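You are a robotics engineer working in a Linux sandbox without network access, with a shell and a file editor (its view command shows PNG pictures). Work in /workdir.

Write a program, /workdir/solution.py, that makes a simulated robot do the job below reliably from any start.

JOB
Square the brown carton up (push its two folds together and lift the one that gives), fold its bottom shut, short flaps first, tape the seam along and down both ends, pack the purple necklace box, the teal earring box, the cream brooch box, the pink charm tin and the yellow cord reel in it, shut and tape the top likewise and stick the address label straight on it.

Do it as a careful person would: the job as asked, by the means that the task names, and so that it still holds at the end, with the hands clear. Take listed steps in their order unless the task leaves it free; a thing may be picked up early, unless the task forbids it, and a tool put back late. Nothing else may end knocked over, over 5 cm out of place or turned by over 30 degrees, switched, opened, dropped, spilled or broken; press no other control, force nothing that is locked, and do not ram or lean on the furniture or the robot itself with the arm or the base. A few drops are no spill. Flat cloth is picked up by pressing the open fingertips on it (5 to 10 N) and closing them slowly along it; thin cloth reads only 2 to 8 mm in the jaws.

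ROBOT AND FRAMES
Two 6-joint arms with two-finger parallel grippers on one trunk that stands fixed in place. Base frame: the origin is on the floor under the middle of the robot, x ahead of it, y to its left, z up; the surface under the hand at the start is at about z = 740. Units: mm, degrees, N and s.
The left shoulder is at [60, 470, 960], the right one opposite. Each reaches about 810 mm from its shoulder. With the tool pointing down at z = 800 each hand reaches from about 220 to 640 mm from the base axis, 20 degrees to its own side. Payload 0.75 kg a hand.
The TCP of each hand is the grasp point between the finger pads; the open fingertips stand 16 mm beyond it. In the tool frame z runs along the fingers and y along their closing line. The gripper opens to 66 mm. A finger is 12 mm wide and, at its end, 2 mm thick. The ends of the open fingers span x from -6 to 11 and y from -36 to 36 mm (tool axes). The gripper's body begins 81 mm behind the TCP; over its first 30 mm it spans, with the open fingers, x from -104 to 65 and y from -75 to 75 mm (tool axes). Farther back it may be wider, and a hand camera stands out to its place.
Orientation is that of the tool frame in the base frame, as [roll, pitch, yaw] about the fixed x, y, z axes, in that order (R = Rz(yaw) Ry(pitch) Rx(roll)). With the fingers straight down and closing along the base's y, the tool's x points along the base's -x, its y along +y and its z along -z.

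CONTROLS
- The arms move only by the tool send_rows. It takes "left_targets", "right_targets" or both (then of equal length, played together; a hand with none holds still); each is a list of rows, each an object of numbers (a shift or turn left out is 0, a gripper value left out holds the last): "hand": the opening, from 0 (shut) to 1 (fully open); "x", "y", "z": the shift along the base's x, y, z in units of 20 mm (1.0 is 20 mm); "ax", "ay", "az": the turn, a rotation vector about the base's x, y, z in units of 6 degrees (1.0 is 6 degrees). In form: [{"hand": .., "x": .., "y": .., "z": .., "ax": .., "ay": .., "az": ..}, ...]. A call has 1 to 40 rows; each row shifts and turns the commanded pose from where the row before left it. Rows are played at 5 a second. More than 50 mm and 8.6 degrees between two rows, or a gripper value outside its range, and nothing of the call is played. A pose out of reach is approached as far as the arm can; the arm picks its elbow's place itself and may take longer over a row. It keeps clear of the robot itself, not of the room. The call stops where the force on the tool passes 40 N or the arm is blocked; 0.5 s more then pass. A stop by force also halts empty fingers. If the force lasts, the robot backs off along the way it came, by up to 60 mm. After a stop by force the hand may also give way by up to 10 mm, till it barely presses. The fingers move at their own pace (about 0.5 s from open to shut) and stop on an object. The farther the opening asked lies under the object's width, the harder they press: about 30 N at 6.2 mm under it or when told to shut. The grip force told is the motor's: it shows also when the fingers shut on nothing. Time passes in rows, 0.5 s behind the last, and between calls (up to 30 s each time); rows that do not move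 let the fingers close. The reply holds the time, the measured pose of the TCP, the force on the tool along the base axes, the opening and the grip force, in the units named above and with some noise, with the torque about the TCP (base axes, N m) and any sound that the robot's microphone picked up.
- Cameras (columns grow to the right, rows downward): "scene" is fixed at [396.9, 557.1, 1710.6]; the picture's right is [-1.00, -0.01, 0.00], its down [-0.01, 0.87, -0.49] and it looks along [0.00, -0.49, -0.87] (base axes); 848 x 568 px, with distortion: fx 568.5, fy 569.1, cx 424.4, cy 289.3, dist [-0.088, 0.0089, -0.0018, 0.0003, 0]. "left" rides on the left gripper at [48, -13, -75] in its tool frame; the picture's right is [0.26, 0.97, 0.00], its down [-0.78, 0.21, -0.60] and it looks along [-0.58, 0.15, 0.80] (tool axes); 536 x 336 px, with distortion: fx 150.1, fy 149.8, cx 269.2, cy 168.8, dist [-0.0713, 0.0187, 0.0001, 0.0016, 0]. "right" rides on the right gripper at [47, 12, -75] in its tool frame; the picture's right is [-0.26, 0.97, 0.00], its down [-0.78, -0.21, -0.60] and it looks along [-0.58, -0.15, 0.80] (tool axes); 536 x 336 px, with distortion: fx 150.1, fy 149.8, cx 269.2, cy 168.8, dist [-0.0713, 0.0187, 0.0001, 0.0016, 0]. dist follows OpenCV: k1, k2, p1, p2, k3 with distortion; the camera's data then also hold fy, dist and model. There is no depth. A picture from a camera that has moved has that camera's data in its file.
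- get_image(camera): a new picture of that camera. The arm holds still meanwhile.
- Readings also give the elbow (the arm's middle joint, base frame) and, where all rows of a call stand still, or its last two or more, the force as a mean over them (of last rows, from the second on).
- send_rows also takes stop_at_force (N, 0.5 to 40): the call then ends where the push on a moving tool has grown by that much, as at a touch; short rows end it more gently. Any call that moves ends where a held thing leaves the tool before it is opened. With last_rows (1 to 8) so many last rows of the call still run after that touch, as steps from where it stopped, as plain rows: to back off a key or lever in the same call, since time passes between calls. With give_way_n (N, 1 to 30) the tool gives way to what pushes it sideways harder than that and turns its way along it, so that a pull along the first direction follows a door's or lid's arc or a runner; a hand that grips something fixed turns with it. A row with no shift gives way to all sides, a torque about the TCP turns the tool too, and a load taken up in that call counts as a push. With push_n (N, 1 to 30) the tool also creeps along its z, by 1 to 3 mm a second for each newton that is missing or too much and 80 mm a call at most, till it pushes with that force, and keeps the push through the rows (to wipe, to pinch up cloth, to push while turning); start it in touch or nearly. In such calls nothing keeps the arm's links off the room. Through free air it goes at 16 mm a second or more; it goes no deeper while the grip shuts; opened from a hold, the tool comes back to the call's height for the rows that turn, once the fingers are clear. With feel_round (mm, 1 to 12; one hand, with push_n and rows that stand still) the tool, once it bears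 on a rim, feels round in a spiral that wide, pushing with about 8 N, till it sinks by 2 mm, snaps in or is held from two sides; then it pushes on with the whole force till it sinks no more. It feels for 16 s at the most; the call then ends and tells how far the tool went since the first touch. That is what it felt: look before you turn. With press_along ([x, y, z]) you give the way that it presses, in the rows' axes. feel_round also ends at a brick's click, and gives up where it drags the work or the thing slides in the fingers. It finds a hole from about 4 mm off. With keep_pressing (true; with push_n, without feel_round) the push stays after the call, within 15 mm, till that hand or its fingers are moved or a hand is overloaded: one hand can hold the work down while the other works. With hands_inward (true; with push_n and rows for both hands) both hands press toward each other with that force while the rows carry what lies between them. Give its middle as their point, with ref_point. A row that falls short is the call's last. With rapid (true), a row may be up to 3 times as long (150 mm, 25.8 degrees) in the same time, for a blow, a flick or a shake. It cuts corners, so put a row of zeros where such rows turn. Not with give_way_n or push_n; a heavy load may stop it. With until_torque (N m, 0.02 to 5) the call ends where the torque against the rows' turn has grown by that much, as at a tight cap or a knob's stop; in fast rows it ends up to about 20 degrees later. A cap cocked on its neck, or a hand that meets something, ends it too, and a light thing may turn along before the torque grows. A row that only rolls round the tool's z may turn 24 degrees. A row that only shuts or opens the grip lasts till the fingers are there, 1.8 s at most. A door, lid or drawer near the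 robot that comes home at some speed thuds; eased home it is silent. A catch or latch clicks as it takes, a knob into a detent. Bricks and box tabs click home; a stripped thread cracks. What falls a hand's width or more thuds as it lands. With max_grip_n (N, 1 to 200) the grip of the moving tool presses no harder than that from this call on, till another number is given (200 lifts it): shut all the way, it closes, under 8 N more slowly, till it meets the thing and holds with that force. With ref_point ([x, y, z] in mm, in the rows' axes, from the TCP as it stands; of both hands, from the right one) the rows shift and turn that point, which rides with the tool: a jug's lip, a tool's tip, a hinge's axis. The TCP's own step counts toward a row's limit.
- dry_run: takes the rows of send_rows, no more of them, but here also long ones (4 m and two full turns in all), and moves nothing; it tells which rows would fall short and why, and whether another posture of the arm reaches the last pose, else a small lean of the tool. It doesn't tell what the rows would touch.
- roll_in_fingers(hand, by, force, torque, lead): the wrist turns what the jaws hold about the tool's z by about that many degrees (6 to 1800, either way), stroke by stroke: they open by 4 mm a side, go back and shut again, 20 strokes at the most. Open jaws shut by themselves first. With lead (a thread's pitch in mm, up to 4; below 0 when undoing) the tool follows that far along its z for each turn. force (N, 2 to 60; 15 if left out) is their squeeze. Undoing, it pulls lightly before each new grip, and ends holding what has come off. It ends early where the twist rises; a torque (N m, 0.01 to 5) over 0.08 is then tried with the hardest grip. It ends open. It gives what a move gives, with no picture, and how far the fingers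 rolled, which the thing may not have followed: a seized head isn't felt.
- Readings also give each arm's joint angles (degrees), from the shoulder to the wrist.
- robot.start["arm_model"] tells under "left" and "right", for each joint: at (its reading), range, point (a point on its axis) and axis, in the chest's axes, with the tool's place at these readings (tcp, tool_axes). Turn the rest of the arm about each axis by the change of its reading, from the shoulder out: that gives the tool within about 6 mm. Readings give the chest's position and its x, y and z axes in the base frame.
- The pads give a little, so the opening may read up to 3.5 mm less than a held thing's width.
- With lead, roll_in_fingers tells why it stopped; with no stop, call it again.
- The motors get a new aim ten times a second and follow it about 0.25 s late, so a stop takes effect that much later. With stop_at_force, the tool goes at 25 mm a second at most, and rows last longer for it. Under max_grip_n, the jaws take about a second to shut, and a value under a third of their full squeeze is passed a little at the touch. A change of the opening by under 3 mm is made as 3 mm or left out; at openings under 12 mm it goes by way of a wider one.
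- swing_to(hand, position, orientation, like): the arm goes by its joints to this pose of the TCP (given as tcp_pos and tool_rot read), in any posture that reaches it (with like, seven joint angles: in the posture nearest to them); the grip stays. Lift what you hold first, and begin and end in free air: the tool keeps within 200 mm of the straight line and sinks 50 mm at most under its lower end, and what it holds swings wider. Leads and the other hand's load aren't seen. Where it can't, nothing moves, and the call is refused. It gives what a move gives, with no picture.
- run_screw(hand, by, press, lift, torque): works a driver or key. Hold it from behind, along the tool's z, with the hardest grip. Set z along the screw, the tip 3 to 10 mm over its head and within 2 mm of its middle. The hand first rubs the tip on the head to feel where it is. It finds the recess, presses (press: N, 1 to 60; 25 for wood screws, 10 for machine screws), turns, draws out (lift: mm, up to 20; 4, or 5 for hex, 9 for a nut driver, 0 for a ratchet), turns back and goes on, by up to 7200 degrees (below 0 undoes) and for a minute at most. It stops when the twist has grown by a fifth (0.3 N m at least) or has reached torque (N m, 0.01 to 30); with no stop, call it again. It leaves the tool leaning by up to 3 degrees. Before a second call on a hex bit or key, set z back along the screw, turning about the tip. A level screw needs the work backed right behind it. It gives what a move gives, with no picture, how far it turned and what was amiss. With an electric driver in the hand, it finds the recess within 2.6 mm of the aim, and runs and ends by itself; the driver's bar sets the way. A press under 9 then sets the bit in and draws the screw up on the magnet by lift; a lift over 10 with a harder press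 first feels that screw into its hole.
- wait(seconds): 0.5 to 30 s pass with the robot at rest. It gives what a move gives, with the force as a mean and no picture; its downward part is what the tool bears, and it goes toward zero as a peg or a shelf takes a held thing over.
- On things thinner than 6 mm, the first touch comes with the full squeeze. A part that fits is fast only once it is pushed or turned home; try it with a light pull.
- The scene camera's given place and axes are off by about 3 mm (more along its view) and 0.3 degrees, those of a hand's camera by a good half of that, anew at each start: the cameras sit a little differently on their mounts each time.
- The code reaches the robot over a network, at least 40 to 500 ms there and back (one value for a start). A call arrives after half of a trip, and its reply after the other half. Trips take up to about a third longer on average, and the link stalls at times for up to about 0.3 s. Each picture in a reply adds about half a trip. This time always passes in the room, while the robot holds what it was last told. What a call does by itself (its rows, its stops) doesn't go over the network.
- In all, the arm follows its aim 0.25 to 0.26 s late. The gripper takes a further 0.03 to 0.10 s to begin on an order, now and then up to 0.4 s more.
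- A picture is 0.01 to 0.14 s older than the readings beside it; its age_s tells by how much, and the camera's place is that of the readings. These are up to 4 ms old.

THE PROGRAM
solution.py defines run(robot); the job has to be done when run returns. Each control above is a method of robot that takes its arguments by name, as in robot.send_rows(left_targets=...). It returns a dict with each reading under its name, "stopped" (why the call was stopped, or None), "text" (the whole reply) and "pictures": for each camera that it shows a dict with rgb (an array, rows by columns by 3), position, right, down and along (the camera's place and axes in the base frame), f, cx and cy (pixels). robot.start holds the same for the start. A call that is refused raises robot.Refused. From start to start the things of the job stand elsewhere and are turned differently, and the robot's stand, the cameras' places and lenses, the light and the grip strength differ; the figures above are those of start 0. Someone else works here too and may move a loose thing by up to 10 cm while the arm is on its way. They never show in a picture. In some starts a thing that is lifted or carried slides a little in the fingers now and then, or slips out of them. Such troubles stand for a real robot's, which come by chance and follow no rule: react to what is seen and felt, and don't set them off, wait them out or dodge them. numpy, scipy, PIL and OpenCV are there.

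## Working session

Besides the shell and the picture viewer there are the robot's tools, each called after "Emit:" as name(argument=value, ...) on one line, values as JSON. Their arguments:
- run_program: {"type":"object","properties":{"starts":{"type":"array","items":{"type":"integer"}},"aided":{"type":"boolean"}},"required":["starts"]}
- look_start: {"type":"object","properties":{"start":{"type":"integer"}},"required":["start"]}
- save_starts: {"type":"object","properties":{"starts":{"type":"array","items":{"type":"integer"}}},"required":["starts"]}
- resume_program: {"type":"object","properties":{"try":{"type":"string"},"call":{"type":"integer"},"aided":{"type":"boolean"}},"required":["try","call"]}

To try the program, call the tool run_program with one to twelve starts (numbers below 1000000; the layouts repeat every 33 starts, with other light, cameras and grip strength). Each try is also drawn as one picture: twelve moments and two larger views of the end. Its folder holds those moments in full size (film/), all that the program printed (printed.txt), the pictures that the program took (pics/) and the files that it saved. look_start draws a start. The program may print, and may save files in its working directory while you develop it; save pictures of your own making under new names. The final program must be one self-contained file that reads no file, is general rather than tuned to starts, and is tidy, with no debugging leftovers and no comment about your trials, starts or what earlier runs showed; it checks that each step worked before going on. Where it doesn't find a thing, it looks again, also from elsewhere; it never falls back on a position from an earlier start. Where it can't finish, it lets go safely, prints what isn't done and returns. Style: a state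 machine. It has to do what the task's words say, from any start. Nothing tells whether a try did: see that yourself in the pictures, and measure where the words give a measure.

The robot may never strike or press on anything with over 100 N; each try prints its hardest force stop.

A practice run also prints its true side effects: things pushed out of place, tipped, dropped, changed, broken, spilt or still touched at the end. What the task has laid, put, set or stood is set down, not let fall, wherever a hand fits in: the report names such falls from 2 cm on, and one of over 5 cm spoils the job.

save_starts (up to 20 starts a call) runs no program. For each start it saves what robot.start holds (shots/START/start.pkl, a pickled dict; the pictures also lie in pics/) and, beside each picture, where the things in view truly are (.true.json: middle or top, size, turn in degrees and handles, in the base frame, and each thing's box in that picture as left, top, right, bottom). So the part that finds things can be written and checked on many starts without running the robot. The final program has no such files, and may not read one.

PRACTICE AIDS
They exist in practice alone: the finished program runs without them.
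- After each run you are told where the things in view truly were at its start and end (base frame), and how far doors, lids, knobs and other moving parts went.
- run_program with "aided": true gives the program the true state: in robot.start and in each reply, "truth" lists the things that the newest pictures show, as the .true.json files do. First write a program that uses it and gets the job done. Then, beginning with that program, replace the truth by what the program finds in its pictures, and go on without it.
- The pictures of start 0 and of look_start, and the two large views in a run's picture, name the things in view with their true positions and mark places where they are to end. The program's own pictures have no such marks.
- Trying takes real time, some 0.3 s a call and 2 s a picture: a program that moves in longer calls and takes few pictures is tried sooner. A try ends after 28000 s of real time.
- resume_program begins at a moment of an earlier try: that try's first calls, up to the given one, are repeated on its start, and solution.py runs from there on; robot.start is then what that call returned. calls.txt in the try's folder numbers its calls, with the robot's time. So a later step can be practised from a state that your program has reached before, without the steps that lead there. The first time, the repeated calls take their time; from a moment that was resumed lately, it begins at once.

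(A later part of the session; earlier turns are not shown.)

```bash
cd /workdir/src; cat geom.py bodies.py
```

```text
import collections
import math
import re
import numpy as np
import cv2
from scipy.spatial.transform import Rotation

X, Y, Z = np.eye(3)


def vec(*a):
    return np.array(a, float)


def unit(v):
    v = np.asarray(v, float)
    return v / np.linalg.norm(v)


def sind(a):
    return math.sin(math.radians(a))


def cosd(a):
    return math.cos(math.radians(a))


def wrap(a, period=360.0):
    return (a + period / 2) % period - period / 2


def heading(v):
    return math.degrees(math.atan2(v[1], v[0]))


def from_rotvec(v):
    """Rotation matrix of a rotation vector given in degrees."""
    return cv2.Rodrigues(np.radians(np.asarray(v, float)))[0]


def to_rotvec(R):
    return np.degrees(Rotation.from_matrix(R).as_rotvec())


def rot(axis, deg):
    return from_rotvec(unit(axis) * deg)


def pose(p=(0, 0, 0), R=None):
    T = np.eye(4)
    T[:3, 3] = p
    if R is not None:
        T[:3, :3] = R
    return T


def inv(T):
    return pose(-T[:3, :3].T @ T[:3, 3], T[:3, :3].T)


def apply(T, p):
    return np.asarray(p, float) @ T[:3, :3].T + T[:3, 3]


def shifted(T, d):
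    return pose(T[:3, 3] + d, T[:3, :3])


def turn_about(point, axis, deg):
    """The motion that turns space about a line."""
    R = rot(axis, deg)
    point = np.asarray(point, float)
    return pose(point - R @ point, R)


def aim(z, x=None, y=None):
    """Tool axes with the fingers along z and the tool's x (or y) as near as can be to the one given."""
    z = unit(z)
    if y is None:
        y = unit(np.cross(z, x))
    else:
        y = unit(np.asarray(y, float) - z * np.dot(y, z))
    return np.column_stack([np.cross(y, z), y, z])


def leaning(toward, deg):
    """The way that fingers point when the hand above them leans so far to one side."""
    return -Z * cosd(deg) - unit(np.asarray(toward) * [1, 1, 0]) * sind(deg)


def place(local, p, R):
    """The pose with these axes that has one of its own points at p."""
    return pose(np.asarray(p, float) - R @ np.asarray(local, float), R)


def gap(A, B):
    """Distance and angle between two poses."""
    return np.linalg.norm(B[:3, 3] - A[:3, 3]), np.linalg.norm(to_rotvec(B[:3, :3] @ A[:3, :3].T))


def blend(A, B, s):
    R = from_rotvec(s * to_rotvec(B[:3, :3] @ A[:3, :3].T)) @ A[:3, :3]
    return pose(A[:3, 3] + s * (B[:3, 3] - A[:3, 3]), R)


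# ---------------------------------------------------------------- arm kinematics

SIDE = {"left": 1.0, "right": -1.0}
JOINT_LO = vec(-175, -104, 2, -175, -105, -175)
JOINT_HI = vec(175, 70, 178, 175, 126, 175)
UPPER, FORE, HAND = math.hypot(60, 300), 300.0, 200.0
UPPER_LEAN = math.degrees(math.atan2(60, 300))
TOOL_AT_ZERO = np.array([[0, 0, 1], [0, 1, 0], [-1, 0, 0]], float)


def shoulder(side):
    return vec(60, 470 * SIDE[side], 960)


def turns(axis, deg):
    """Rotation matrices about x, y or z (0, 1, 2) for an array of angles."""
    a = np.radians(deg)
    i, j = (axis + 1) % 3, (axis + 2) % 3
    R = np.zeros(np.shape(a) + (3, 3))
    R[..., axis, axis] = 1
    R[..., i, i] = R[..., j, j] = np.cos(a)
    R[..., j, i] = np.sin(a)
    R[..., i, j] = -R[..., j, i]
    return R


def forward(side, q):
    """Tool pose, elbow and wrist for six joint angles, or for many rows of them."""
    m = -SIDE[side]
    R = turns(2, m * q[..., 0]) @ turns(1, q[..., 1])
    elbow = shoulder(side) + R @ vec(60, 0, 300)
    R = R @ turns(1, q[..., 2] - 90)
    wrist = elbow + FORE * R[..., 0]
    R = R @ turns(0, m * q[..., 3]) @ turns(1, q[..., 4]) @ turns(0, m * q[..., 5])
    T = np.zeros(q.shape[:-1] + (4, 4))
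    T[..., :3, :3], T[..., :3, 3], T[..., 3, 3] = R @ TOOL_AT_ZERO, wrist + HAND * R[..., 0], 1
    return T, elbow, wrist


def inverse(side, T):
    """Joint angles for a tool pose, with the elbow up and the wrist bent forward; None if out of reach."""
    m = -SIDE[side]
    w = T[:3, 3] - HAND * T[:3, 2] - shoulder(side)
    d = np.linalg.norm(w)
    if not 60 < d < UPPER + FORE:
        return None
    yaw = heading(w)
    lift = math.degrees(math.acos((UPPER ** 2 + d * d - FORE ** 2) / (2 * UPPER * d)))
    inner = math.degrees(math.acos((UPPER ** 2 + FORE ** 2 - d * d) / (2 * UPPER * FORE)))
    q1 = 90 - math.degrees(math.asin(w[2] / d)) - lift - UPPER_LEAN
    q2 = 180 - inner + UPPER_LEAN
    M = (rot(Z, yaw) @ rot(Y, q1 + q2 - 90)).T @ T[:3, :3] @ TOOL_AT_ZERO.T
    b = math.degrees(math.acos(np.clip(M[0, 0], -1, 1)))
    a = math.degrees(math.atan2(M[1, 0], -M[2, 0]))
    c = math.degrees(math.atan2(M[0, 1], M[0, 2]))
    return vec(m * yaw, q1, q2, m * a, b, m * c)


def jacobian(side, q):
    """Tool twist (mm, degrees) for one degree of each joint."""
    m = -SIDE[side]
    T, elbow, wrist = forward(side, q)
    pitch = rot(Z, m * q[0]) @ Y
    fore = unit(wrist - elbow)
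    axes = [m * Z, pitch, pitch, m * fore, rot(fore, m * q[3]) @ pitch, m * T[:3, 2]]
    points = [shoulder(side), shoulder(side), elbow, wrist, wrist, wrist]
    return np.array([np.r_[np.radians(np.cross(a, T[:3, 3] - p)), a] for a, p in zip(axes, points)]).T
from geom import *

# ---------------------------------------------------------------- shapes

TABLE = 740.0
CARD, LENGTH, WIDTH, HEIGHT, FLAP = 3.5, 220.0, 150.0, 101.0, 76.5
WALLS = ("front", "left", "back", "right")
SHORT, LONG = ("left", "right"), ("front", "back")
BOTTOM, TOP = -1, 1
OPEN = 66.0
TIP = vec(0, 0, 16)


class Box:
    """A block, or a drum round its z axis: its middle and axes, and its size."""

    def __init__(self, T, size, name="", drum=False):
        self.T, self.half, self.name, self.drum = T, np.asarray(size, float) / 2, name, drum

    def moved(self, T, name=None):
        return Box(T @ self.T, 2 * self.half, self.name if name is None else name, self.drum)

    def distance(self, P):
        local = (P - self.T[:3, 3]) @ self.T[:3, :3]
        if self.drum:
            d = np.stack([np.hypot(local[..., 0], local[..., 1]), np.abs(local[..., 2])], -1) - self.half[1:]
        else:
            d = np.abs(local) - self.half
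        return np.sqrt((np.maximum(d, 0) ** 2).sum(-1)) + np.minimum(d.max(-1), 0)

    def frame(self, step=12.0):
        """Points along its edges."""
        if self.drum:
            a = np.linspace(0, 2 * np.pi, math.ceil(2 * np.pi * self.half[0] / step), endpoint=False)
            P = np.vstack([np.column_stack([np.cos(a), np.sin(a), np.full(len(a), z)]) for z in (-1, 0, 1)]) * self.half
        else:
            axes = [np.linspace(-h, h, math.ceil(2 * h / step) + 1) for h in self.half]
            P = np.stack(np.meshgrid(*axes), -1).reshape(-1, 3)
            P = P[(np.abs(P) > self.half - 1e-6).sum(1) >= 2]
        return apply(self.T, P)


def block(x, y, z, T=np.eye(4), name="", drum=False):
    """A box between limits along the axes of a frame."""
    limits = np.array([x, y, z], float)
    return Box(T @ pose(limits.mean(1)), limits[:, 1] - limits[:, 0], name, drum)


def beam(a, b, width):
    return Box(pose((a + b) / 2, aim(b - a, x=vec(0.1, 0.2, 1))), (width, width, np.linalg.norm(b - a)), drum=True)


class Thing:
    """A rigid thing: its pose, and its parts in its own frame."""

    def __init__(self, name, T, parts):
        self.name, self.T, self.parts = name, T, parts

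    def boxes(self):
        return [part.moved(self.T, self.name) for part in self.parts]


ROLLER, ROLLER_RADIUS = vec(141.5, -50, 0), 12.0
SHAPES = {
    "necklace box": [Box(np.eye(4), (125, 50, 28))],
    "earring box": [Box(np.eye(4), (52, 46, 32))],
    "brooch box": [Box(np.eye(4), (56, 50, 30))],
    "charm tin": [Box(np.eye(4), (48, 48, 35), drum=True)],
    "cord reel": [Box(np.eye(4), (46, 46, 36), drum=True)],
    "board": [Box(np.eye(4), (190, 300, 11))],
    "gun": [block((-153, -22), (-28, -6), (-15, 15)), block((-14.5, 91.5), (-44, 62), (-25, 29), drum=True),
            block((129.5, 153.5), (-62, -38), (-28, 28), drum=True), block((85, 140), (-52, -22), (-29, 27)),
            block((-30, 90), (-45, 20), (-29, -25))],
    "feeder": [block((-33, 85), (-60, 60), (-75, 0))],
    "label": [Box(np.eye(4), (114, 76, 0.2))],
}
GOODS = tuple(SHAPES)[:5]


class Carton:
    """The carton: x runs along it to the left wall, y to the back wall and z to its top."""

    name = "carton"

    def __init__(self, T, corner=2.0, flaps=None):
        self.T, self.corner = T, corner
        self.flaps = dict(flaps or {(end, wall): 0.0 for end in (BOTTOM, TOP) for wall in WALLS})

    def copy(self, T=None, corner=None):
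        return Carton(self.T if T is None else T, self.corner if corner is None else corner, self.flaps)

    @staticmethod
    def span(wall):
        return (LENGTH, HEIGHT) if wall in LONG else (WIDTH, HEIGHT - 2 * CARD)

    def wall(self, wall):
        """The middle of a wall: y points out of the carton and z to its top."""
        across = vec(-cosd(self.corner), sind(self.corner), 0)
        sign = 1 if wall in ("left", "back") else -1
        out, middle = (Y, across * WIDTH / 2) if wall in LONG else (np.cross(across, Z), X * LENGTH / 2)
        return self.T @ pose(sign * (middle + out * CARD / 2), aim(Z, y=sign * out))

    def facing(self, way, among=WALLS):
        """The wall whose outside looks most nearly that way."""
        return max(among, key=lambda wall: self.wall(wall)[:3, 1] @ way)

    def flap(self, end, wall, angle=None):
        """The middle of a flap's crease: y points out of its outer face and z to its free edge."""
        angle = self.flaps[end, wall] if angle is None else angle
        return self.wall(wall) @ pose(end * Z * self.span(wall)[1] / 2, aim(end * Z, y=Y) @ rot(X, angle))

    def boxes(self):
        out = [Box(self.wall(w), (self.span(w)[0], CARD, self.span(w)[1]), f"carton {w} wall") for w in WALLS]
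        return out + [Box(self.flap(e, w) @ pose(Z * FLAP / 2), (self.span(w)[0] - 2 * CARD, CARD, FLAP),
                          f"carton {w} {'top' if e == TOP else 'bottom'} flap") for e, w in self.flaps]


FINGER_SLICES = [[z] + [np.interp(z, (-72, -36, 16), size) for size in ((-27, -27, -4), (23, 23, 9), (5, 3, 0), (26, 24, 2))]
                 for z in (16, 10, 3, -4, -12, -22, -36, -48, -60, -72)]
FINGER = np.array([[x, y, z] for z, x0, x1, y0, y1 in FINGER_SLICES for x in (x0, x1) for y in (y0, y1)])
PALM = [block((-35, 25), (-75, 75), (-108, -72)), block((40, 60), (-23, 23), (-88, -65)),
        block((-40, 28), (-32, 32), (-165, -108)), block((-25, 25), (-35, 35), (-222, -165)),
        block((-21, 21), (-22, 22), (-33, 0), pose((-82.5, 0, -102), rot(Y, 25))), block((-75, -35), (-22, 22), (-140, -105))]
PALM_POINTS = np.vstack([box.frame(16) for box in PALM])


def fingers(opening):
    return np.vstack([(FINGER + [0, opening / 2, 0]) * [1, s, 1] for s in (1, -1)])


def finger_boxes(opening):
    return [block((x0, x1), sorted((s * opening / 2, s * (opening / 2 + thick))), z)
            for s in (1, -1) for x0, x1, thick, z in ((-27, 23, 25, (-72, -20)), (-17, 17, 14, (-20, 0)), (-9, 12, 7, (0, 16)))]
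```

```bash
cd /workdir/src; cat arms.py room.py
```

```text
from bodies import *

# ---------------------------------------------------------------- arms

FRICTION = vec(0.15, 0.42, 0.05, 0.15, 0.22, 0.2)      # degrees by which a moving joint trails its aim
LOAD_FRICTION = vec(0, 0.09, 0.13, 0, 0, 0)            # and per N m of its load
SAG = vec(0, 0.16, 0.12, 0.45, 0.3, 0)                 # degrees per N m of gravity
GIVE = vec(0.355, 0.16, 0.12, 0.55, 0.3, 3.0)           # degrees per N m that the tool puts on its work


class Trouble(Exception):
    """A step did not work."""


def gravity(side, q):
    """Rough torque (N m) that the arm's own weight puts on each joint."""
    T, elbow, wrist = forward(side, q)
    axes = jacobian(side, q)[3:].T
    s = shoulder(side)
    masses = [((s + elbow) / 2, 0.8, 1), ((elbow + wrist) / 2, 0.9, 2), (wrist + T[:3, 2] * 90 - T[:3, 0] * 15, 0.9, 5)]
    return np.array([sum(axes[j] @ np.cross((c - p) / 1000, -9.81 * m * Z) for c, m, last in masses if j <= last)
                     for j, p in enumerate([s, s, elbow, wrist, wrist, wrist])])


class Arm:
    """One arm: turns true poses of the tool into commands, and its readings into true poses."""

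    def __init__(self, side, reply):
        self.side = side
        self.offsets = np.zeros(6)
        self.mount = np.eye(4)
        self.read(reply)
        self.opening = OPEN
        self.drift = np.zeros(6)
        self.push = np.zeros(3)
        self.command = forward(side, self.q - SAG * gravity(side, self.q))[0]
        self.aimed = self.q.copy()
        self.lost = False
        self.load, self.hold, self.weight = None, None, 0.0

    def read(self, reply):
        s = self.side
        self.raw = pose(reply[s + "_tcp_pos"], Rotation.from_euler("xyz", reply[s + "_tool_rot"], degrees=True).as_matrix())
        self.q = np.delete(np.array(reply[s + "_joint angles"], float), 2)
        self.force = np.array(reply.get(s + "_mean force", reply[s + "_force"]), float)
        self.torque = np.array(reply[s + "_torque"], float)
        self.jaws = reply[s + "_finger_gap"]
        self.squeeze = reply[s + "_gripper_force"]

    def true(self, q):
        return forward(self.side, q + self.offsets)[0] @ self.mount

    @property
    def at(self):
        """Where the tool truly is."""
        return self.true(self.q) @ inv(forward(self.side, self.q)[0]) @ self.raw

    @property
    def goal(self):
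        """Where the tool was last sent."""
        return self.true(self.aimed)

    def solve(self, T):
        """Joint readings that put the tool at a true pose; None if it is out of reach."""
        q = inverse(self.side, T @ inv(self.mount))
        if q is None:
            return None
        q -= self.offsets
        return q if np.all(q > JOINT_LO + [1, 1, 12, 1, 1, 1]) and np.all(q < JOINT_HI - 1.5) else None

    def plan(self, run, lag=1.0):
        """Commands for a run of joint readings and pushes, with friction and sag allowed for."""
        out, last, drift = [], self.aimed, self.drift
        for q, push in run:
            drift = np.clip(drift + (q - last) / 0.2, -1, 1)
            g = gravity(self.side, q)
            lead = lag * drift * (FRICTION + LOAD_FRICTION * np.abs(g)) - SAG * g
            lead += GIVE * np.degrees((push + self.weight * Z) @ jacobian(self.side, q)[:3]) / 1000
            out.append((forward(self.side, q + lead)[0], q, drift, push))
            last = q
        return out

    def halted(self, way, reason):
        """A touch leaves the command on its way, as far as the tool got; other stops make it the measured pose."""
        if "measured one" in reason:
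            self.command = self.raw.copy()
        else:
            fine = [blend(A, B, s) for A, B in zip(way, way[1:]) for s in np.linspace(0, 1, 8)]
            lead = way[0][:3, 3] - forward(self.side, self.aimed)[0][:3, 3]
            ahead = unit(way[-1][:3, 3] - way[0][:3, 3] + 1e-9)
            here = shifted(self.raw, lead - ahead * (lead @ ahead))
            self.command = min(fine, key=lambda T: np.dot(gap(T, here), (1, 0.5)))
        self.aimed = self.q.copy()
        self.push = np.zeros(3)
        self.lost = True

    def resync(self):
        """In free air, what the tool is off its aim tells how far the robot's command has strayed."""
        aimed = forward(self.side, self.aimed)[0]
        self.command = pose(self.command[:3, 3] + self.raw[:3, 3] - aimed[:3, 3],
                            self.command[:3, :3] @ aimed[:3, :3].T @ self.raw[:3, :3])
        self.aimed = self.q.copy()
        self.lost = False


class Hands:
    """Moves one or both arms along true poses."""

    def __init__(self, robot):
        self.robot = robot
        self.reply = robot.start
        self.arm = {side: Arm(side, robot.start) for side in SIDE}
        self.heard = collections.Counter()

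    def call(self, name, **arguments):
        reply = getattr(self.robot, name)(**arguments)
        if "t" in reply:
            self.reply = reply
            for arm in self.arm.values():
                arm.read(reply)
            self.heard.update(re.findall(r"\w+", " ".join(re.findall(r"heard: (.*)", reply["text"]))))
        return reply

    def play(self, joints, jaws, lag=1.0, **options):
        """Plays runs of joint readings. Gives the reason if the robot stopped."""
        plans = {s: self.arm[s].plan(run, lag) for s, run in joints.items()}
        steps = {s: [] for s in plans}
        last = {s: self.arm[s].command for s in plans}
        for i in range(len(next(iter(plans.values())))):
            n = max(max(d / 48, a / 8.4) for d, a in (gap(last[s], plans[s][i][0]) for s in plans))
            n = max(1, math.ceil(n))
            for s in plans:
                steps[s] += [(blend(last[s], plans[s][i][0], (k + 1) / n),) + plans[s][i][1:] for k in range(n)]
                last[s] = plans[s][i][0]
        for s, opening in jaws.items():
            self.arm[s].opening = opening
        count = len(next(iter(steps.values())))
        size = math.ceil(count / math.ceil(count / 40))
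        for i in range(0, count, size):
            ways = {s: [self.arm[s].command] + [step[0] for step in steps[s][i:i + size]] for s in steps}
            rows = {s + "_targets": [self.row(A, B, jaws.get(s)) for A, B in zip(w, w[1:])] for s, w in ways.items()}
            reply = self.call("send_rows", **rows, **options)
            for s in steps:
                arm = self.arm[s]
                if reply["stopped"]:
                    arm.halted(ways[s], reply["stopped"])
                else:
                    arm.command, arm.aimed, arm.drift, arm.push = steps[s][i:i + size][-1]
                    arm.lost |= "push_n" in options or "give_way_n" in options
            if reply["stopped"]:
                return reply["stopped"]
        return None

    @staticmethod
    def row(A, B, opening):
        shift = (B[:3, 3] - A[:3, 3]) / 20
        turn = to_rotvec(B[:3, :3] @ A[:3, :3].T) / 6
        row = dict(zip(("x", "y", "z", "ax", "ay", "az"), (round(float(v), 5) for v in (*shift, *turn))))
        if opening is not None:
            row["hand"] = float(np.clip(opening / OPEN, 0, 1))
        return row

    def move(self, left=None, right=None, step=25.0, turn=7.0, jaws=None, rest=1, push=None, least=1, **options):
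        """Takes the tools straight through true poses, at so many mm and degrees a row."""
        jaws = jaws or {}
        ways = {s: w if isinstance(w, list) else [w] for s, w in (("left", left), ("right", right)) if w is not None}
        here = {s: self.arm[s].goal for s in SIDE if s in {*ways, *jaws, *(push or ())}}
        joints = {s: [self.arm[s].aimed] for s in here}
        for i in range(max([len(w) for w in ways.values()], default=0)):
            there = {s: ways[s][min(i, len(ways[s]) - 1)] if s in ways else here[s] for s in here}
            n = max(least, math.ceil(max(max(d / step, a / turn) for d, a in (gap(here[s], there[s]) for s in here)) - 1e-6))
            for s in here:
                for k in range(n):
                    T = blend(here[s], there[s], (k + 1) / n)
                    q = self.arm[s].solve(T)
                    if q is None:
                        raise Trouble(f"the {s} hand cannot reach {np.round(T[:3, 3])}")
                    joints[s].append(q)
            here = there
        runs = {}
        for s, run in joints.items():
            before = self.arm[s].push
            after = np.asarray((push or {}).get(s, before), float)
            run = run[1:] or run * least
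            run = [(q, before + (after - before) * (k + 1) / len(run)) for k, q in enumerate(run)]
            runs[s] = run + run[-1:] * rest
        return self.play(runs, jaws, **options)

    def spread(self, routes, step):
        """Rows of joint readings, as many for each arm, that lead along routes."""
        runs = {s: [self.arm[s].aimed] for s in routes}
        for s, route in routes.items():
            for q in route:
                last = runs[s][-1]
                n = math.ceil(max(gap(forward(s, last)[0], forward(s, q)[0])[0], np.abs(q - last).max() * 5.5) / step)
                runs[s] += list(np.linspace(last, q, n + 1)[1:]) + [q]
        count = max(map(len, runs.values()))
        return {s: (run + run[-1:] * count)[1:count] for s, run in runs.items()}

    def glide(self, runs, jaws):
        return self.play({s: [(q, np.zeros(3)) for q in run] for s, run in runs.items()}, jaws)

    def grip(self, left=None, right=None, rest=3, **options):
        jaws = {s: v for s, v in (("left", left), ("right", right)) if v is not None}
        return self.move(jaws=jaws, rest=rest, **options)

    def free(self, left=None, right=None, within=2.5, **options):
        """A move through free air that ends on the pose."""
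        ways = {s: w if isinstance(w, list) else [w] for s, w in (("left", left), ("right", right)) if w is not None}
        for attempt in range(3):
            stopped = self.move(**ways, **options)
            if stopped:
                return stopped
            ways = {s: w[-1:] for s, w in ways.items() if gap(self.arm[s].at, w[-1])[0] > within or self.arm[s].lost}
            if not ways or attempt == 2:
                return None
            for s in ways:
                self.arm[s].resync()

    def touch(self, way, most, left=None, right=None, **options):
        """From these poses the hands feel their way on, by so many mm at most. Tells whether all met something."""
        starts = {s: T for s, T in (("left", left), ("right", right)) if T is not None}
        self.move(**starts, step=6, **options)
        trail = {s: (self.arm[s].goal[:3, 3] - self.arm[s].at[:3, 3]) @ way for s in starts}
        for depth in np.arange(3, most + 1, 3):
            self.move(**{s: shifted(starts[s], way * depth) for s in trail}, rest=1)
            trail = {s: min(before, behind) for s, before in trail.items()
                     if (behind := (self.arm[s].goal[:3, 3] - self.arm[s].at[:3, 3]) @ way) < min(before, 1.5) + 3.5}
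            if not trail:
                return True
        return False
from arms import *

# ---------------------------------------------------------------- room

FURNITURE = [block((235, 1000), (-700, 540), (600, TABLE), name="table"),
             block((-500, 180), (-600, 600), (600, 833), name="platform"),
             block((0, 1000), (-1000, -700), (600, 1800), name="wall"),
             block((660, 1000), (-330, 250), (600, 790), name="easel"),
             block((0, 400), (-330, 250), (-100, 0), pose((665, 0, TABLE), rot(Y, -50)), "easel")]
LEVER = vec(8, 7, 6, 2.5, 3.5, 1.5)        # about how many mm of the hand's way one degree of each joint makes
ROAMING = np.array([[-110, -70, 25, -165, 10, -168], [110, 68, 165, 165, 118, 168]], float)
REACH = 590.0


def other(side):
    return "left" if side == "right" else "right"


def body(arm, q=None):
    """An arm with what it holds, as boxes."""
    q = arm.aimed if q is None else q
    _, elbow, wrist = forward(arm.side, q + arm.offsets)
    parts = PALM + finger_boxes(arm.opening) + [part.moved(arm.hold) for part in (arm.load.parts if arm.load else ())]
    T = arm.true(q)
    return [part.moved(T, "hand") for part in parts] + [beam(shoulder(arm.side), elbow, 100), beam(elbow, wrist, 70)]


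def off_line(P, a, b):
    """How far points (rows, points, 3) lie from one line piece for each row."""
    a, d = a[:, None], (b - a)[:, None]
    s = np.clip(((P - a) * d).sum(-1) / (d * d).sum(-1), 0, 1)
    return np.linalg.norm(P - a - s[..., None] * d, axis=-1).min(1)


class Room:
    """What stands where, and how the arms get past it."""

    def __init__(self, arms):
        self.arm = arms
        self.things = {}

    def boxes(self, but=()):
        held = [arm.load for arm in self.arm.values()]
        out = FURNITURE + [box for thing in self.things.values() if not any(thing is load for load in held) for box in thing.boxes()]
        return [box for box in out if not any(word in box.name for word in but)]

    def clearance(self, side, Q, boxes, opening=None, most=60.0):
        """For rows of joint readings, how near the arm comes to some boxes, and the hand to its own arm."""
        arm = self.arm[side]
        T, elbow, wrist = forward(side, np.atleast_2d(Q) + arm.offsets)
        T = T @ arm.mount
        local = [fingers(arm.opening if opening is None else opening), PALM_POINTS]
        local = np.vstack(local + [apply(arm.hold, part.frame()) for part in (arm.load.parts if arm.load else ())])
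        P = local @ T[:, :3, :3].transpose(0, 2, 1) + T[:, None, :3, 3]
        middle = P.mean(1)
        radius = np.linalg.norm(local - local.mean(0), axis=1).max()
        limbs = np.concatenate([np.linspace(elbow, wrist, 9, axis=1), np.linspace(shoulder(side), elbow, 7, axis=1)[:, 3:]], 1)
        outer = P[:, local[:, 2] > -150]
        base = np.tile(shoulder(side), (len(T), 1))
        out = np.minimum.reduce([np.full(len(T), most), 2 * (off_line(outer, elbow, wrist) - 25),
                                 off_line(outer, base, elbow) - 50, off_line(P, base, base - Z * 120) - 75])
        for box in boxes:
            near = box.distance(middle) < radius + out
            if near.any():
                out[near] = np.minimum(out[near], box.distance(P[near]).min(1))
            out = np.minimum(out, box.distance(limbs).min(1) - 40)
        return out

    def ease(self, side, Q):
        """How far, in about mm, joint readings are from the ends of the arm's range."""
        Q = np.atleast_2d(Q)
        reach = np.linalg.norm(forward(side, Q + self.arm[side].offsets)[2] - shoulder(side), axis=1)
        return min((REACH - reach.max()) / 2, (JOINT_HI - 3 - Q).min(), (Q - JOINT_LO - 3).min(), Q[:, 4].min() - 8)

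    def rate(self, ways, but=(), opening=None, boxes=None):
        """The least room that one or both hands have along lists of poses; very low if they cannot follow them."""
        runs = {side: [self.arm[side].solve(T) for T in way] for side, way in ways.items()}
        if any(q is None for run in runs.values() for q in run):
            return -1000.0
        runs = {side: np.array(run) for side, run in runs.items()}
        if any(np.abs(np.diff(run, axis=0)).max(initial=0) > 150 for run in runs.values()):
            return -500.0
        boxes = self.boxes(but) if boxes is None else boxes
        least = min(min(self.ease(side, run), self.clearance(side, run, boxes, opening).min()) for side, run in runs.items())
        if len(runs) == 2:
            for left, right in zip(runs["left"], runs["right"]):
                least = min(least, self.clearance("left", left, body(self.arm["right"], right), opening)[0] / 2)
        return least

    def route(self, side, goal, boxes, margin=22.0):
        """Joint readings that lead to a goal past some boxes."""
        start = self.arm[side].aimed
        ends = np.array([start, goal])
        room = self.clearance(side, ends, boxes) - 2

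        def clear(a, b):
            Q = np.linspace(a, b, 2 + int(np.linalg.norm((b - a) * LEVER) / 16))
            need = np.minimum(margin, (room + 0.12 * np.linalg.norm((Q[:, None] - ends) * LEVER, axis=2)).min(1))
            return all(np.all(self.clearance(side, Q[k::4], boxes, most=margin) >= need[k::4]) for k in (1, 3, 0, 2) if k < len(Q))

        if clear(start, goal):
            return [goal]
        rng = np.random.default_rng(1)
        trees = [[[start]], [[goal]]]
        for attempt in range(1500):
            grown, met = trees[attempt % 2], trees[1 - attempt % 2]
            spread = 80 + min(attempt, 300)
            aimed = start + rng.random() * (goal - start) + rng.normal(size=6) * spread / LEVER / 1.5 - vec(0, 8, 0, 0, 0, 0)
            aimed = np.clip(aimed, *ROAMING)
            branch = min(grown, key=lambda path: np.linalg.norm((path[-1] - aimed) * LEVER))
            q = branch[-1] + (aimed - branch[-1]) * min(1, 220 / (np.linalg.norm((aimed - branch[-1]) * LEVER) + 1e-6))
            if self.ease(side, q) < 0 or not clear(branch[-1], q):
                continue
            grown.append(branch + [q])
            link = min(met, key=lambda path: np.linalg.norm((path[-1] - q) * LEVER))
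            if clear(q, link[-1]):
                path = grown[-1] + link[::-1]
                return self.shorten(path[::-1] if attempt % 2 else path, clear)[1:]
        raise Trouble(f"the {side} arm finds no clear way")

    @staticmethod
    def shorten(path, clear):
        out, i = path[:1], 0
        while i < len(path) - 1:
            i = next(k for k in range(len(path) - 1, i, -1) if k == i + 1 or clear(path[i], path[k]))
            out.append(path[i])
        for share in (0.5, 0.5, 0.3):
            for k in range(1, len(out) - 1):
                q = out[k] + share * ((out[k - 1] + out[k + 1]) / 2 - out[k])
                if clear(out[k - 1], q) and clear(q, out[k + 1]):
                    out[k] = q
        return out

    def space(self, boxes, but=()):
        """How near some boxes come to the loose things in the room."""
        P = np.vstack([box.frame() for box in boxes])
        return min(box.distance(P).min() for box in self.boxes(("table",) + tuple(but)))


class Mover(Hands):
    """Hands that know the room."""

    def __init__(self, robot):
        super().__init__(robot)
        self.room = Room(self.arm)

    def travel(self, left=None, right=None, jaws=None, but=(), step=45.0):
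        """Takes one or both hands through free air to a pose."""
        goals = {side: self.arm[side].solve(T) for side, T in (("left", left), ("right", right)) if T is not None}
        if any(q is None for q in goals.values()):
            raise Trouble("a hand cannot reach its place")
        for side, opening in (jaws or {}).items():
            self.arm[side].opening = opening
        room, boxes = self.room, self.room.boxes(but)
        for attempt in range(3):
            order = sorted(goals, key=lambda s: -room.clearance(s, goals[s], body(self.arm[other(s)]))[0])
            routes, at = {}, {side: arm.aimed for side, arm in self.arm.items()}
            for side in order:
                routes[side] = room.route(side, goals[side], boxes + body(self.arm[other(side)], at[other(side)]))
                at[side] = goals[side]
            runs = self.spread(routes, step)
            together = len(runs) == 2 and all(room.clearance("left", a, body(self.arm["right"], b))[0] > 45
                                              for a, b in zip(runs["left"], runs["right"]))
            batches = [runs] if together else [self.spread({side: routes[side]}, step) for side in order]
            if not any(self.glide(batch, {s: o for s, o in (jaws or {}).items() if s in batch}) for batch in batches):
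                break
        else:
            raise Trouble("an arm is stopped on its way")
        for side in goals:
            if self.arm[side].lost or gap(self.arm[side].at, self.arm[side].goal)[0] > 12:
                T = self.arm[side].goal
                self.arm[side].resync()
                self.free(**{side: T})
```

```bash
cd /workdir/src; cat ways.py job.py
```

```text
from room import *

# ---------------------------------------------------------------- ways of the hands

EDGE = vec(9, 0, 16)            # the edge of the fingertips that hooks under a fold
UPSIDE_DOWN, UPRIGHT = TABLE + HEIGHT / 2 + FLAP - 1, TABLE + HEIGHT / 2 + CARD / 2


def level(v):
    return unit(np.asarray(v) * [1, 1, 0])


def fingertips(p, R):
    return place(TIP, p, R)


def backed(T, by):
    return T @ pose(-Z * by)


def lying(crease, along, corner, roll):
    """The open tube on the crease between its front and right walls, with the front wall raised by roll."""
    x = along * cosd(roll) + Z * sind(roll)
    R = np.column_stack([x, np.cross(np.cross(along, Z), x), np.cross(along, Z)])
    return Carton(pose(crease + R @ (vec(LENGTH - WIDTH * cosd(corner), WIDTH * sind(corner), 0) / 2), R), corner)


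def even_roll(corner):
    """The roll at which both folds of a lying tube are level."""
    return math.degrees(math.atan2(WIDTH * sind(corner), LENGTH + WIDTH * cosd(corner)))


def folds(carton):
    half = vec(LENGTH + WIDTH * cosd(carton.corner), -WIDTH * sind(carton.corner), 0) / 2
    return {side: apply(carton.T, half * SIDE[side]) for side in SIDE}


def hooks(carton, leans, slack, heights=None):
    """Both hands with their fingertips under the folds of a lying tube."""
    along = np.cross(Z, level(carton.T[:3, 2]))
    out = {}
    for (side, p), lean in zip(folds(carton).items(), leans):
        way = along * SIDE[side]
        p = p + way * slack / 2
        p[2] = p[2] if heights is None else heights[side]
        out[side] = place(EDGE, p, aim(leaning(way, lean), x=-way))
    return out


def standing(place, seam, up):
    """The pose of the carton that stands on the table with one end up and its seam at this heading."""
    return pose((*place[:2], UPRIGHT if up == TOP else UPSIDE_DOWN), rot(Z, seam) @ np.diag([1, up, up]))


def seam_frame(carton):
    """The middle of the standing carton's upper face, with x along the seam and away from the robot."""
    x = level(carton.T[:3, 0]) * (1 if carton.T[0, 0] > 0 else -1)
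    return pose(carton.T[:3, 3] + Z * (HEIGHT + CARD) / 2, rot(Z, heading(x)))


def upper(carton):
    return TOP if carton.T[2, 2] > 0 else BOTTOM


def on_flap(carton, wall, angle, radius, R, out=3.0, aside=0.0):
    """Fingertips on the outer face of an upper flap that stands at this angle."""
    return fingertips(apply(carton.flap(upper(carton), wall, angle), (aside, out, radius)), R)


def gun_pose(seam, along, height, slant):
    """The tape gun with its roller over the seam; at a slant of 180 it hangs straight down."""
    x = Z * cosd(slant) + X * sind(slant)
    return seam @ place(ROLLER, (along, 0, height), np.column_stack([x, np.cross(-Y, x), -Y]))


def together(poses):
    """Turns a list of poses for both hands into a list for each hand."""
    return {side: [both[side] for both in poses] for side in poses[0]}


def ends(ways, index):
    return {side: way[index] for side, way in ways.items()}


def lifted(poses, by):
    return {side: shifted(T, Z * by) for side, T in poses.items()}


def best(choices, rate, enough=15.0):
    """The first choice that leaves enough room, or else the one that leaves most."""
    top, winner = -1e9, None
    for choice in choices:
        room = rate(choice)
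        if room > top:
            top, winner = room, choice
        if room >= enough:
            break
    return winner, top
from ways import *

# ---------------------------------------------------------------- the job

PARK = {side: pose((230, 330 * SIDE[side], 1030), aim(leaning(-X, 10), x=-X)) for side in SIDE}
WORK, SEAM = vec(385, -25), -32.0
OPENING = ((15, 14, 23), (25, 9, 23), (35, 5, 24), (45, 2, 26), (60, 0, 30), (80, 0, 35), (100, 0, 40))   # corner, squeeze, lean
LANDING = ((112, None, 42, 42), (124, None, 45, 45), (136, None, 48, 48), (124, 36, 48, 48), (114, 28, 45, 46),
           (106, 20, 41, 44), (100, 12, 37, 42), (96, 6, 35, 42), (92, 2.5, 35, 42))                   # corner, roll, leans
GUN_GRIP = pose((-46, -17, 0), aim(-Z, x=-X))


class Job:
    """The state machine: each state does one step, checks it and names the next."""

    def __init__(self, hands, eyes):
        self.hands, self.eyes, self.room, self.arm = hands, eyes, hands.room, hands.arm
        self.things = self.room.things
        self.state = "survey"
        self.homes = {}

    @property
    def carton(self):
        return self.things["carton"]

    def expect(self, T=None, corner=None, **flaps):
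        """Notes what has become of the carton."""
        self.things["carton"] = carton = self.carton.copy(T, corner)
        carton.flaps.update({(upper(carton), wall): angle for wall, angle in flaps.items()})

    def goals(self, *sides):
        return {side: self.arm[side].goal for side in sides or SIDE}

    def rate(self, ways, but=(), opening=None):
        return self.room.rate(ways, but, opening)

    def survey(self):
        self.hands.travel(**PARK)
        self.eyes.survey()
        self.homes = {name: thing.T for name, thing in self.things.items()}
        return "make_room"

    # ------------------------------------------------------------ squaring up

    def room_at_folds(self, carton):
        """How much room the hands have to get under the folds of the flat carton."""
        low = {side: TABLE + 2 for side in SIDE}
        ways = together([lifted(hooks(carton, (23, 23), 24, low), 60), hooks(carton, (23, 23), 24, low)])
        return self.rate(ways, ("table", "carton"), OPEN)

    def make_room(self):
        """Slides the flat carton to where both folds can be got at."""
        carton = self.carton
        if self.room_at_folds(carton) >= 5:
            return "square"
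        middle, yaw = carton.T[:3, 3], heading(carton.T[:3, 0])
        places = [shifted(turn_about(middle, Z, turn - yaw) @ carton.T, vec(x, y, middle[2]) - middle)
                  for x in range(380, 520, 20) for y in range(-110, 50, 10) for turn in range(60, 121, 10)]
        places.sort(key=lambda T: np.dot(gap(carton.T, T), (1, 3)))

        def rate(T):
            moved = carton.copy(T)
            space = self.room.space(moved.boxes(), ("carton",))
            return space - 100 if space < 8 else self.room_at_folds(moved)

        goal, _ = best(places, rate, 9)
        along = level(carton.T[:3, 0])
        press = {side: fingertips(middle * [1, 1, 0] + along * SIDE[side] * 110 + Z * (TABLE + 10),
                                  aim(leaning(along * SIDE[side], 23), x=-along * SIDE[side])) for side in SIDE}
        self.hands.travel(**lifted(press, 40), jaws={side: OPEN for side in SIDE})
        self.hands.move(**press, step=8)
        self.hands.move(push={side: -Z * 12 for side in SIDE}, least=3)
        slide = [blend(carton.T, goal, s) @ inv(carton.T) for s in np.linspace(0, 1, 6)[1:]]
        self.hands.move(**{side: [M @ press[side] for M in slide] for side in SIDE}, step=8, turn=3)
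        self.hands.move(**lifted(self.goals(), 50), push={side: 0 * Z for side in SIDE}, step=12)
        self.expect(goal)
        self.eyes.carton()
        return "square"

    def square(self):
        """Pushes the two folds together, lifts them as they give, bends the tube past square and lays it down."""
        hands, flat = self.hands, self.carton
        along = level(flat.T[:3, 0])
        inward = {side: -along * SIDE[side] for side in SIDE}

        def edges():
            return {side: apply(self.arm[side].at, EDGE) for side in SIDE}

        def squeeze(force):
            return {side: inward[side] * force for side in SIDE}

        start = hooks(flat, (23, 23), 24, {side: TABLE for side in SIDE})
        hands.travel(**lifted(start, 50), jaws={side: OPEN for side in SIDE})
        hands.free(**lifted(start, 18), step=12)
        hands.touch(**lifted(start, 8), way=-Z, most=20)
        table = {side: p[2] for side, p in edges().items()}
        heights = {"left": table["left"] + 1.5, "right": table["right"] + 4.5}
        hands.move(**hooks(flat, (23, 23), 24, heights), step=4)
        for _ in range(4):
            hands.move(**{side: shifted(self.arm[side].goal, Z * 0.6 * (heights[side] - p[2]) + inward[side] * 3)
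                          for side, p in edges().items()}, step=3, rest=2)
        hands.move(push=squeeze(12), least=4)
        toward = -level(flat.T[:3, 2])
        for force in (16, 20, 24):
            hands.move(left=shifted(self.arm["left"].goal, toward * 3), right=shifted(self.arm["right"].goal, toward * 3 + Z * 5),
                       push=squeeze(force), least=4)
        self.note("pinched", table, edges())
        floor = np.mean(list(table.values())) - 1.5
        middle = sum(edges().values()) / 2

        def raised(corner, lift=0.0):
            tube = lying(Z * (floor + lift), along, corner, even_roll(corner))
            return tube.copy(shifted(tube.T, (middle - tube.T[:3, 3]) * [1, 1, 0]))

        for corner, force, lean in OPENING:
            hands.move(**hooks(raised(corner), (lean, lean), -5), push=squeeze(force), step=6, turn=3, rest=0)
            self.note(corner, edges())

        def landing(crease):
            tubes = [lying(vec(*crease, floor + 4 * (corner > 120)), Y, corner, roll or even_roll(corner)) for corner, roll, *_ in LANDING]
            return tubes, [hooks(tube, step[2:], -5) for tube, step in zip(tubes, LANDING)]

        def rate(crease):
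            tubes, poses = landing(crease)
            away = {side: shifted(T, Y * SIDE[side] * 20) for side, T in poses[-1].items()}
            return min(self.room.space(tubes[-1].boxes(), ("carton",)) - 10, self.rate(together(poses[2::3] + [away]), ("table", "carton"), OPEN))

        crease, _ = best([(x, y) for y in range(-140, -250, -15) for x in (470, 490, 450)], rate, 10)
        tubes, poses = landing(crease)
        here, there = raised(100, 8), lying(vec(*crease, floor + 8), Y, 100, even_roll(100))
        carry = [hooks(here.copy(blend(here.T, there.T, s)), (40, 40), -5) for s in np.linspace(0, 1, 6)]
        hands.move(**together(carry + poses[:3]), step=6, turn=3, rest=15)
        hands.move(**together(poses[3:]), step=6, turn=3)
        hands.move(left=shifted(self.arm["left"].goal, Y * 20), step=4)
        hands.move(left=shifted(self.arm["left"].goal, Z * 80), right=shifted(self.arm["right"].goal, -Y * 45), step=6)
        self.things["carton"] = lying(vec(*crease, TABLE + CARD), Y, 82, 0)
        self.eyes.carton()
        return "stand_up"

    def stand_up(self):
        """Takes the lying tube by its short bottom flaps and stands it on its top flaps."""
        hands, tube = self.hands, self.carton

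        def grips(carton, pitch):
            out = {}
            for side in SIDE:
                F = carton.flap(BOTTOM, side, 0)
                up = F[:3, 0] * np.sign(F[:3, 0] @ carton.T[:3, 1])
                out[side] = pose(apply(F, Z * (FLAP - 18)), aim(-F[:3, 2] * cosd(pitch) - up * sind(pitch), x=-up))
            return out

        def turning(pitch):
            path = []
            for a, share in ((0, 0), (20, 0.15), (45, 0.5), (70, 0.85), (90, 1)):
                p = tube.T[:3, 3] + share * (vec(350, -15, 0) - tube.T[:3, 3])
                p[2] = TABLE + (HEIGHT / 2 + FLAP) * sind(a) + (WIDTH / 2 + CARD) * cosd(a) + 9
                path.append(tube.copy(pose(p, rot(Y, a) @ np.column_stack([Y, Z, X])), 90))
            path.append(tube.copy(standing(p, 90, BOTTOM), 90))
            return path[-1], [grips(carton, pitch) for carton in path]

        def approach(pitch):
            return [{side: backed(T, 45) for side, T in grips(tube, pitch).items()}, grips(tube, pitch)]

        pitch, _ = best((30, 25, 35, 20), lambda pitch: self.rate(together(approach(pitch) + turning(pitch)[1]), ("carton",), 40), 10)
        near, grip = approach(pitch)
        hands.travel(**near, jaws={side: 40 for side in SIDE})
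        hands.free(**grip, step=10)
        hands.grip(left=0, right=0)
        stood, poses = turning(pitch)
        hands.move(**together(poses[:-1]), step=12, turn=4, rest=0)
        hands.move(**poses[-1], step=4)
        hands.grip(left=30, right=30)
        self.things["carton"] = stood
        R = aim(leaning(-X, 0), x=-X)
        hands.move(**{side: [on_flap(stood, side, 0, radius, R, 0) for radius in (55, 100)] for side in SIDE}, step=10, turn=5)
        self.eyes.carton()
        return "fold_short"

    # ------------------------------------------------------------ folding

    def fold_short(self):
        """Bends both short flaps far in, so that they come to rest shut."""
        hands, carton = self.hands, self.carton
        walls = {side: carton.facing(Y * SIDE[side], SHORT) for side in SIDE}
        toward = -level(carton.wall(carton.facing(X, LONG))[:3, 1])

        def at(angle, out=4.0, radius=None):
            radius = radius or np.interp(angle, (0, 60, 165), (55, 50, 40))
            lean = np.interp(angle, (90, 140, 175), (15, 0, -6))
            return {side: on_flap(carton, wall, angle, radius, aim(leaning(carton.wall(wall)[:3, 1], lean), x=toward), out)
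                    for side, wall in walls.items()}

        hands.travel(**at(0, 30, 100), jaws={side: 0 for side in SIDE})
        hands.free(**at(0, 25), step=12)
        hands.move(**together([at(angle) for angle in np.linspace(0, 165, 18)]), step=10, rest=30)
        hands.move(**together([at(angle) for angle in np.linspace(165, 60, 8)]), step=12, rest=0)
        hands.move(**{side: shifted(T, Z * 50 + Y * SIDE[side] * 60) for side, T in self.goals().items()})
        self.expect(**{wall: 90.0 for wall in SHORT})
        self.eyes.carton()
        return "turn"

    def turn(self):
        """Turns the standing carton by its near long flap till the seam points away from the robot."""
        hands, carton = self.hands, self.carton
        wall = carton.facing(-X, LONG)
        F = carton.flap(BOTTOM, wall)
        goal = turn_about(carton.T[:3, 3], Z, wrap(SEAM - 90 - heading(carton.wall(wall)[:3, 1]))) @ carton.T
        goal[:2, 3] = WORK

        def way(lean):
            grip = pose(apply(F, Z * (FLAP - 15)), aim(leaning(np.cross(Z, F[:3, 1]), lean), x=-np.cross(Z, F[:3, 1])))
            poses = [blend(shifted(carton.T, Z), shifted(goal, Z), s) @ inv(carton.T) @ grip for s in np.linspace(0, 1, 10)]
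            return [shifted(grip, Z * 50), grip] + poses + [shifted(poses[-1], Z * 45)]

        lean, _ = best((0, -10, -20, 10), lambda lean: self.rate({"right": way(lean)}, ("carton",), 40), 10)
        poses = way(lean)
        hands.travel(left=PARK["left"], right=poses[0], jaws={"right": 40})
        hands.free(right=poses[1], step=10)
        hands.grip(right=0)
        hands.move(right=poses[2:-1], step=10, turn=4)
        hands.grip(right=40)
        hands.move(right=poses[-1])
        self.expect(goal)
        self.eyes.carton()
        return "fold_long"

    def fold_long(self):
        """Folds both long flaps down on the short ones; they spring half open again."""
        hands, carton = self.hands, self.carton
        walls = {side: carton.facing(Y * SIDE[side], LONG) for side in SIDE}
        toward = -seam_frame(carton)[:3, 0]

        def at(angle, out=2.0, radius=None):
            radius = radius or np.interp(angle, (0, 90), (55, 45))
            lean = np.interp(angle, (0, 90), (20, 35))
            return {side: on_flap(carton, wall, angle, radius, aim(leaning(carton.wall(wall)[:3, 1], lean), x=toward), out)
                    for side, wall in walls.items()}

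        hands.travel(**at(0, 30, 100), jaws={side: 0 for side in SIDE})
        hands.free(**at(0, 25), step=12)
        hands.move(**together([at(angle) for angle in np.linspace(-10, 98, 9)]), step=6, rest=15)
        hands.move(**together([at(angle) for angle in np.linspace(98, 25, 6)]), step=10, rest=0)
        hands.move(**{side: shifted(T, vec(0, 60 * SIDE[side], 30)) for side, T in self.goals().items()})
        self.expect(**{wall: 45.0 for wall in LONG})
        self.eyes.carton()
        return "fetch_gun"

    # ------------------------------------------------------------ taping

    def fetch_gun(self):
        hands, arm = self.hands, self.arm["right"]
        gun = self.eyes.thing("gun")
        grip = gun.T @ GUN_GRIP
        hands.travel(right=shifted(grip, Z * 80), jaws={"right": OPEN})
        hands.free(right=grip, step=12)
        hands.grip(right=0)
        arm.load, arm.hold = gun, inv(arm.at) @ gun.T
        hands.move(right=shifted(arm.goal, Z * 40), step=8, rest=0)
        arm.weight = 4.0
        hands.move(right=shifted(arm.goal, Z * 120), step=12)
        self.eyes.held("right")
        return "hold_flaps"

    def hold_flaps(self):
        hands, seam = self.hands, seam_frame(self.carton)
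        press = seam @ fingertips((-60, 0, 0), aim(leaning(-X, 25), x=X))
        hands.travel(left=shifted(press, Z * 85), jaws={"left": OPEN})
        hands.move(left=press, step=8)
        hands.move(push={"left": -Z * 20}, least=3)
        self.expect(**{wall: 90.0 for wall in LONG})
        self.eyes.carton()
        return "tape"

    def tape(self):
        """Runs the tape up the far wall, along the seam and down the near wall, and cuts it there."""
        hands, arm, seam = self.hands, self.arm["right"], seam_frame(self.carton)
        away, edge = seam[:3, 0], LENGTH / 2 + CARD
        wall = edge + ROLLER_RADIUS

        def roll(*way, push=0 * Z, step=6, **options):
            """Takes the roller through places by the seam; tells how many pieces of tape were heard to come off."""
            before = hands.heard["rip"]
            hands.move(right=[gun_pose(seam, *place) @ inv(arm.hold) for place in way] or None, push={"right": push}, step=step, turn=3, **options)
            self.note("roll", way[-1:], push, hands.heard["rip"] - before)
            self.eyes.held("right", ("scene",), keep=False)
            return hands.heard["rip"] - before

        hands.travel(right=gun_pose(seam, wall + 30, 40, 200) @ inv(arm.hold), step=25)
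        self.eyes.held("right")
        hands.free(right=gun_pose(seam, wall + 14, -58, 220) @ inv(arm.hold), step=12)
        self.eyes.held("right")
        roll((wall, -58, 220), step=4)
        for force in (3, 6, 9, 12, 15, 18):
            if roll(push=-away * force, least=2, rest=3):
                break
        roll((wall, -5, 215), push=-away * force)
        roll(least=2)
        roll((wall + 2, 5, 210), (wall - 4, 13, 205), (edge - 2, 15, 200), (edge - 8, 12, 200), step=4)
        roll(push=-Z * 14, least=2)
        roll((20, 12, 172), push=-Z * 14)
        hands.move(left=shifted(self.arm["left"].goal, Z * 20), push={"left": 0 * Z}, step=10)
        press = seam @ fingertips((0, 56, 0), aim(leaning(Y, 35), x=-Y))
        hands.travel(left=shifted(press, Z * 25))
        hands.move(left=press, step=8)
        hands.move(push={"left": -Z * 20}, least=3)
        self.eyes.held("right")
        roll((-40, 12, 155), (-edge + 4, 12, 130), push=-Z * 14)
        roll(least=2)
        roll((-edge - 6, 15, 128), (-wall - 4, 6, 128), (-wall - 4, -6, 128), (-wall, -12, 128), step=4)
        roll(push=away * 6, least=2)
        roll((-wall, -60, 128), push=away * 6, step=5)
        for slant in (146, 152, 158):
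            roll((-wall, -58, slant), push=away * 6)
            if hands.heard["snap"]:
                break
        roll((-wall - 35, -45, 140), (-wall - 35, 50, 150), step=12)
        hands.move(left=shifted(self.arm["left"].goal, Z * 30), push={"left": 0 * Z}, step=10)
        return "return_gun"

    def return_gun(self):
        hands, arm = self.hands, self.arm["right"]
        home = self.homes["gun"]
        hands.travel(left=PARK["left"], right=shifted(home, Z * 70) @ inv(arm.hold), step=25)
        self.eyes.held("right")
        hands.free(right=shifted(home, Z * 14) @ inv(arm.hold), step=12)
        hands.move(right=shifted(home, -Z * 3) @ inv(arm.hold), step=4)
        arm.load.T, arm.load, arm.weight = home, None, 0.0
        hands.grip(right=OPEN)
        hands.move(right=shifted(arm.goal, Z * 80))
        return "flip"
```

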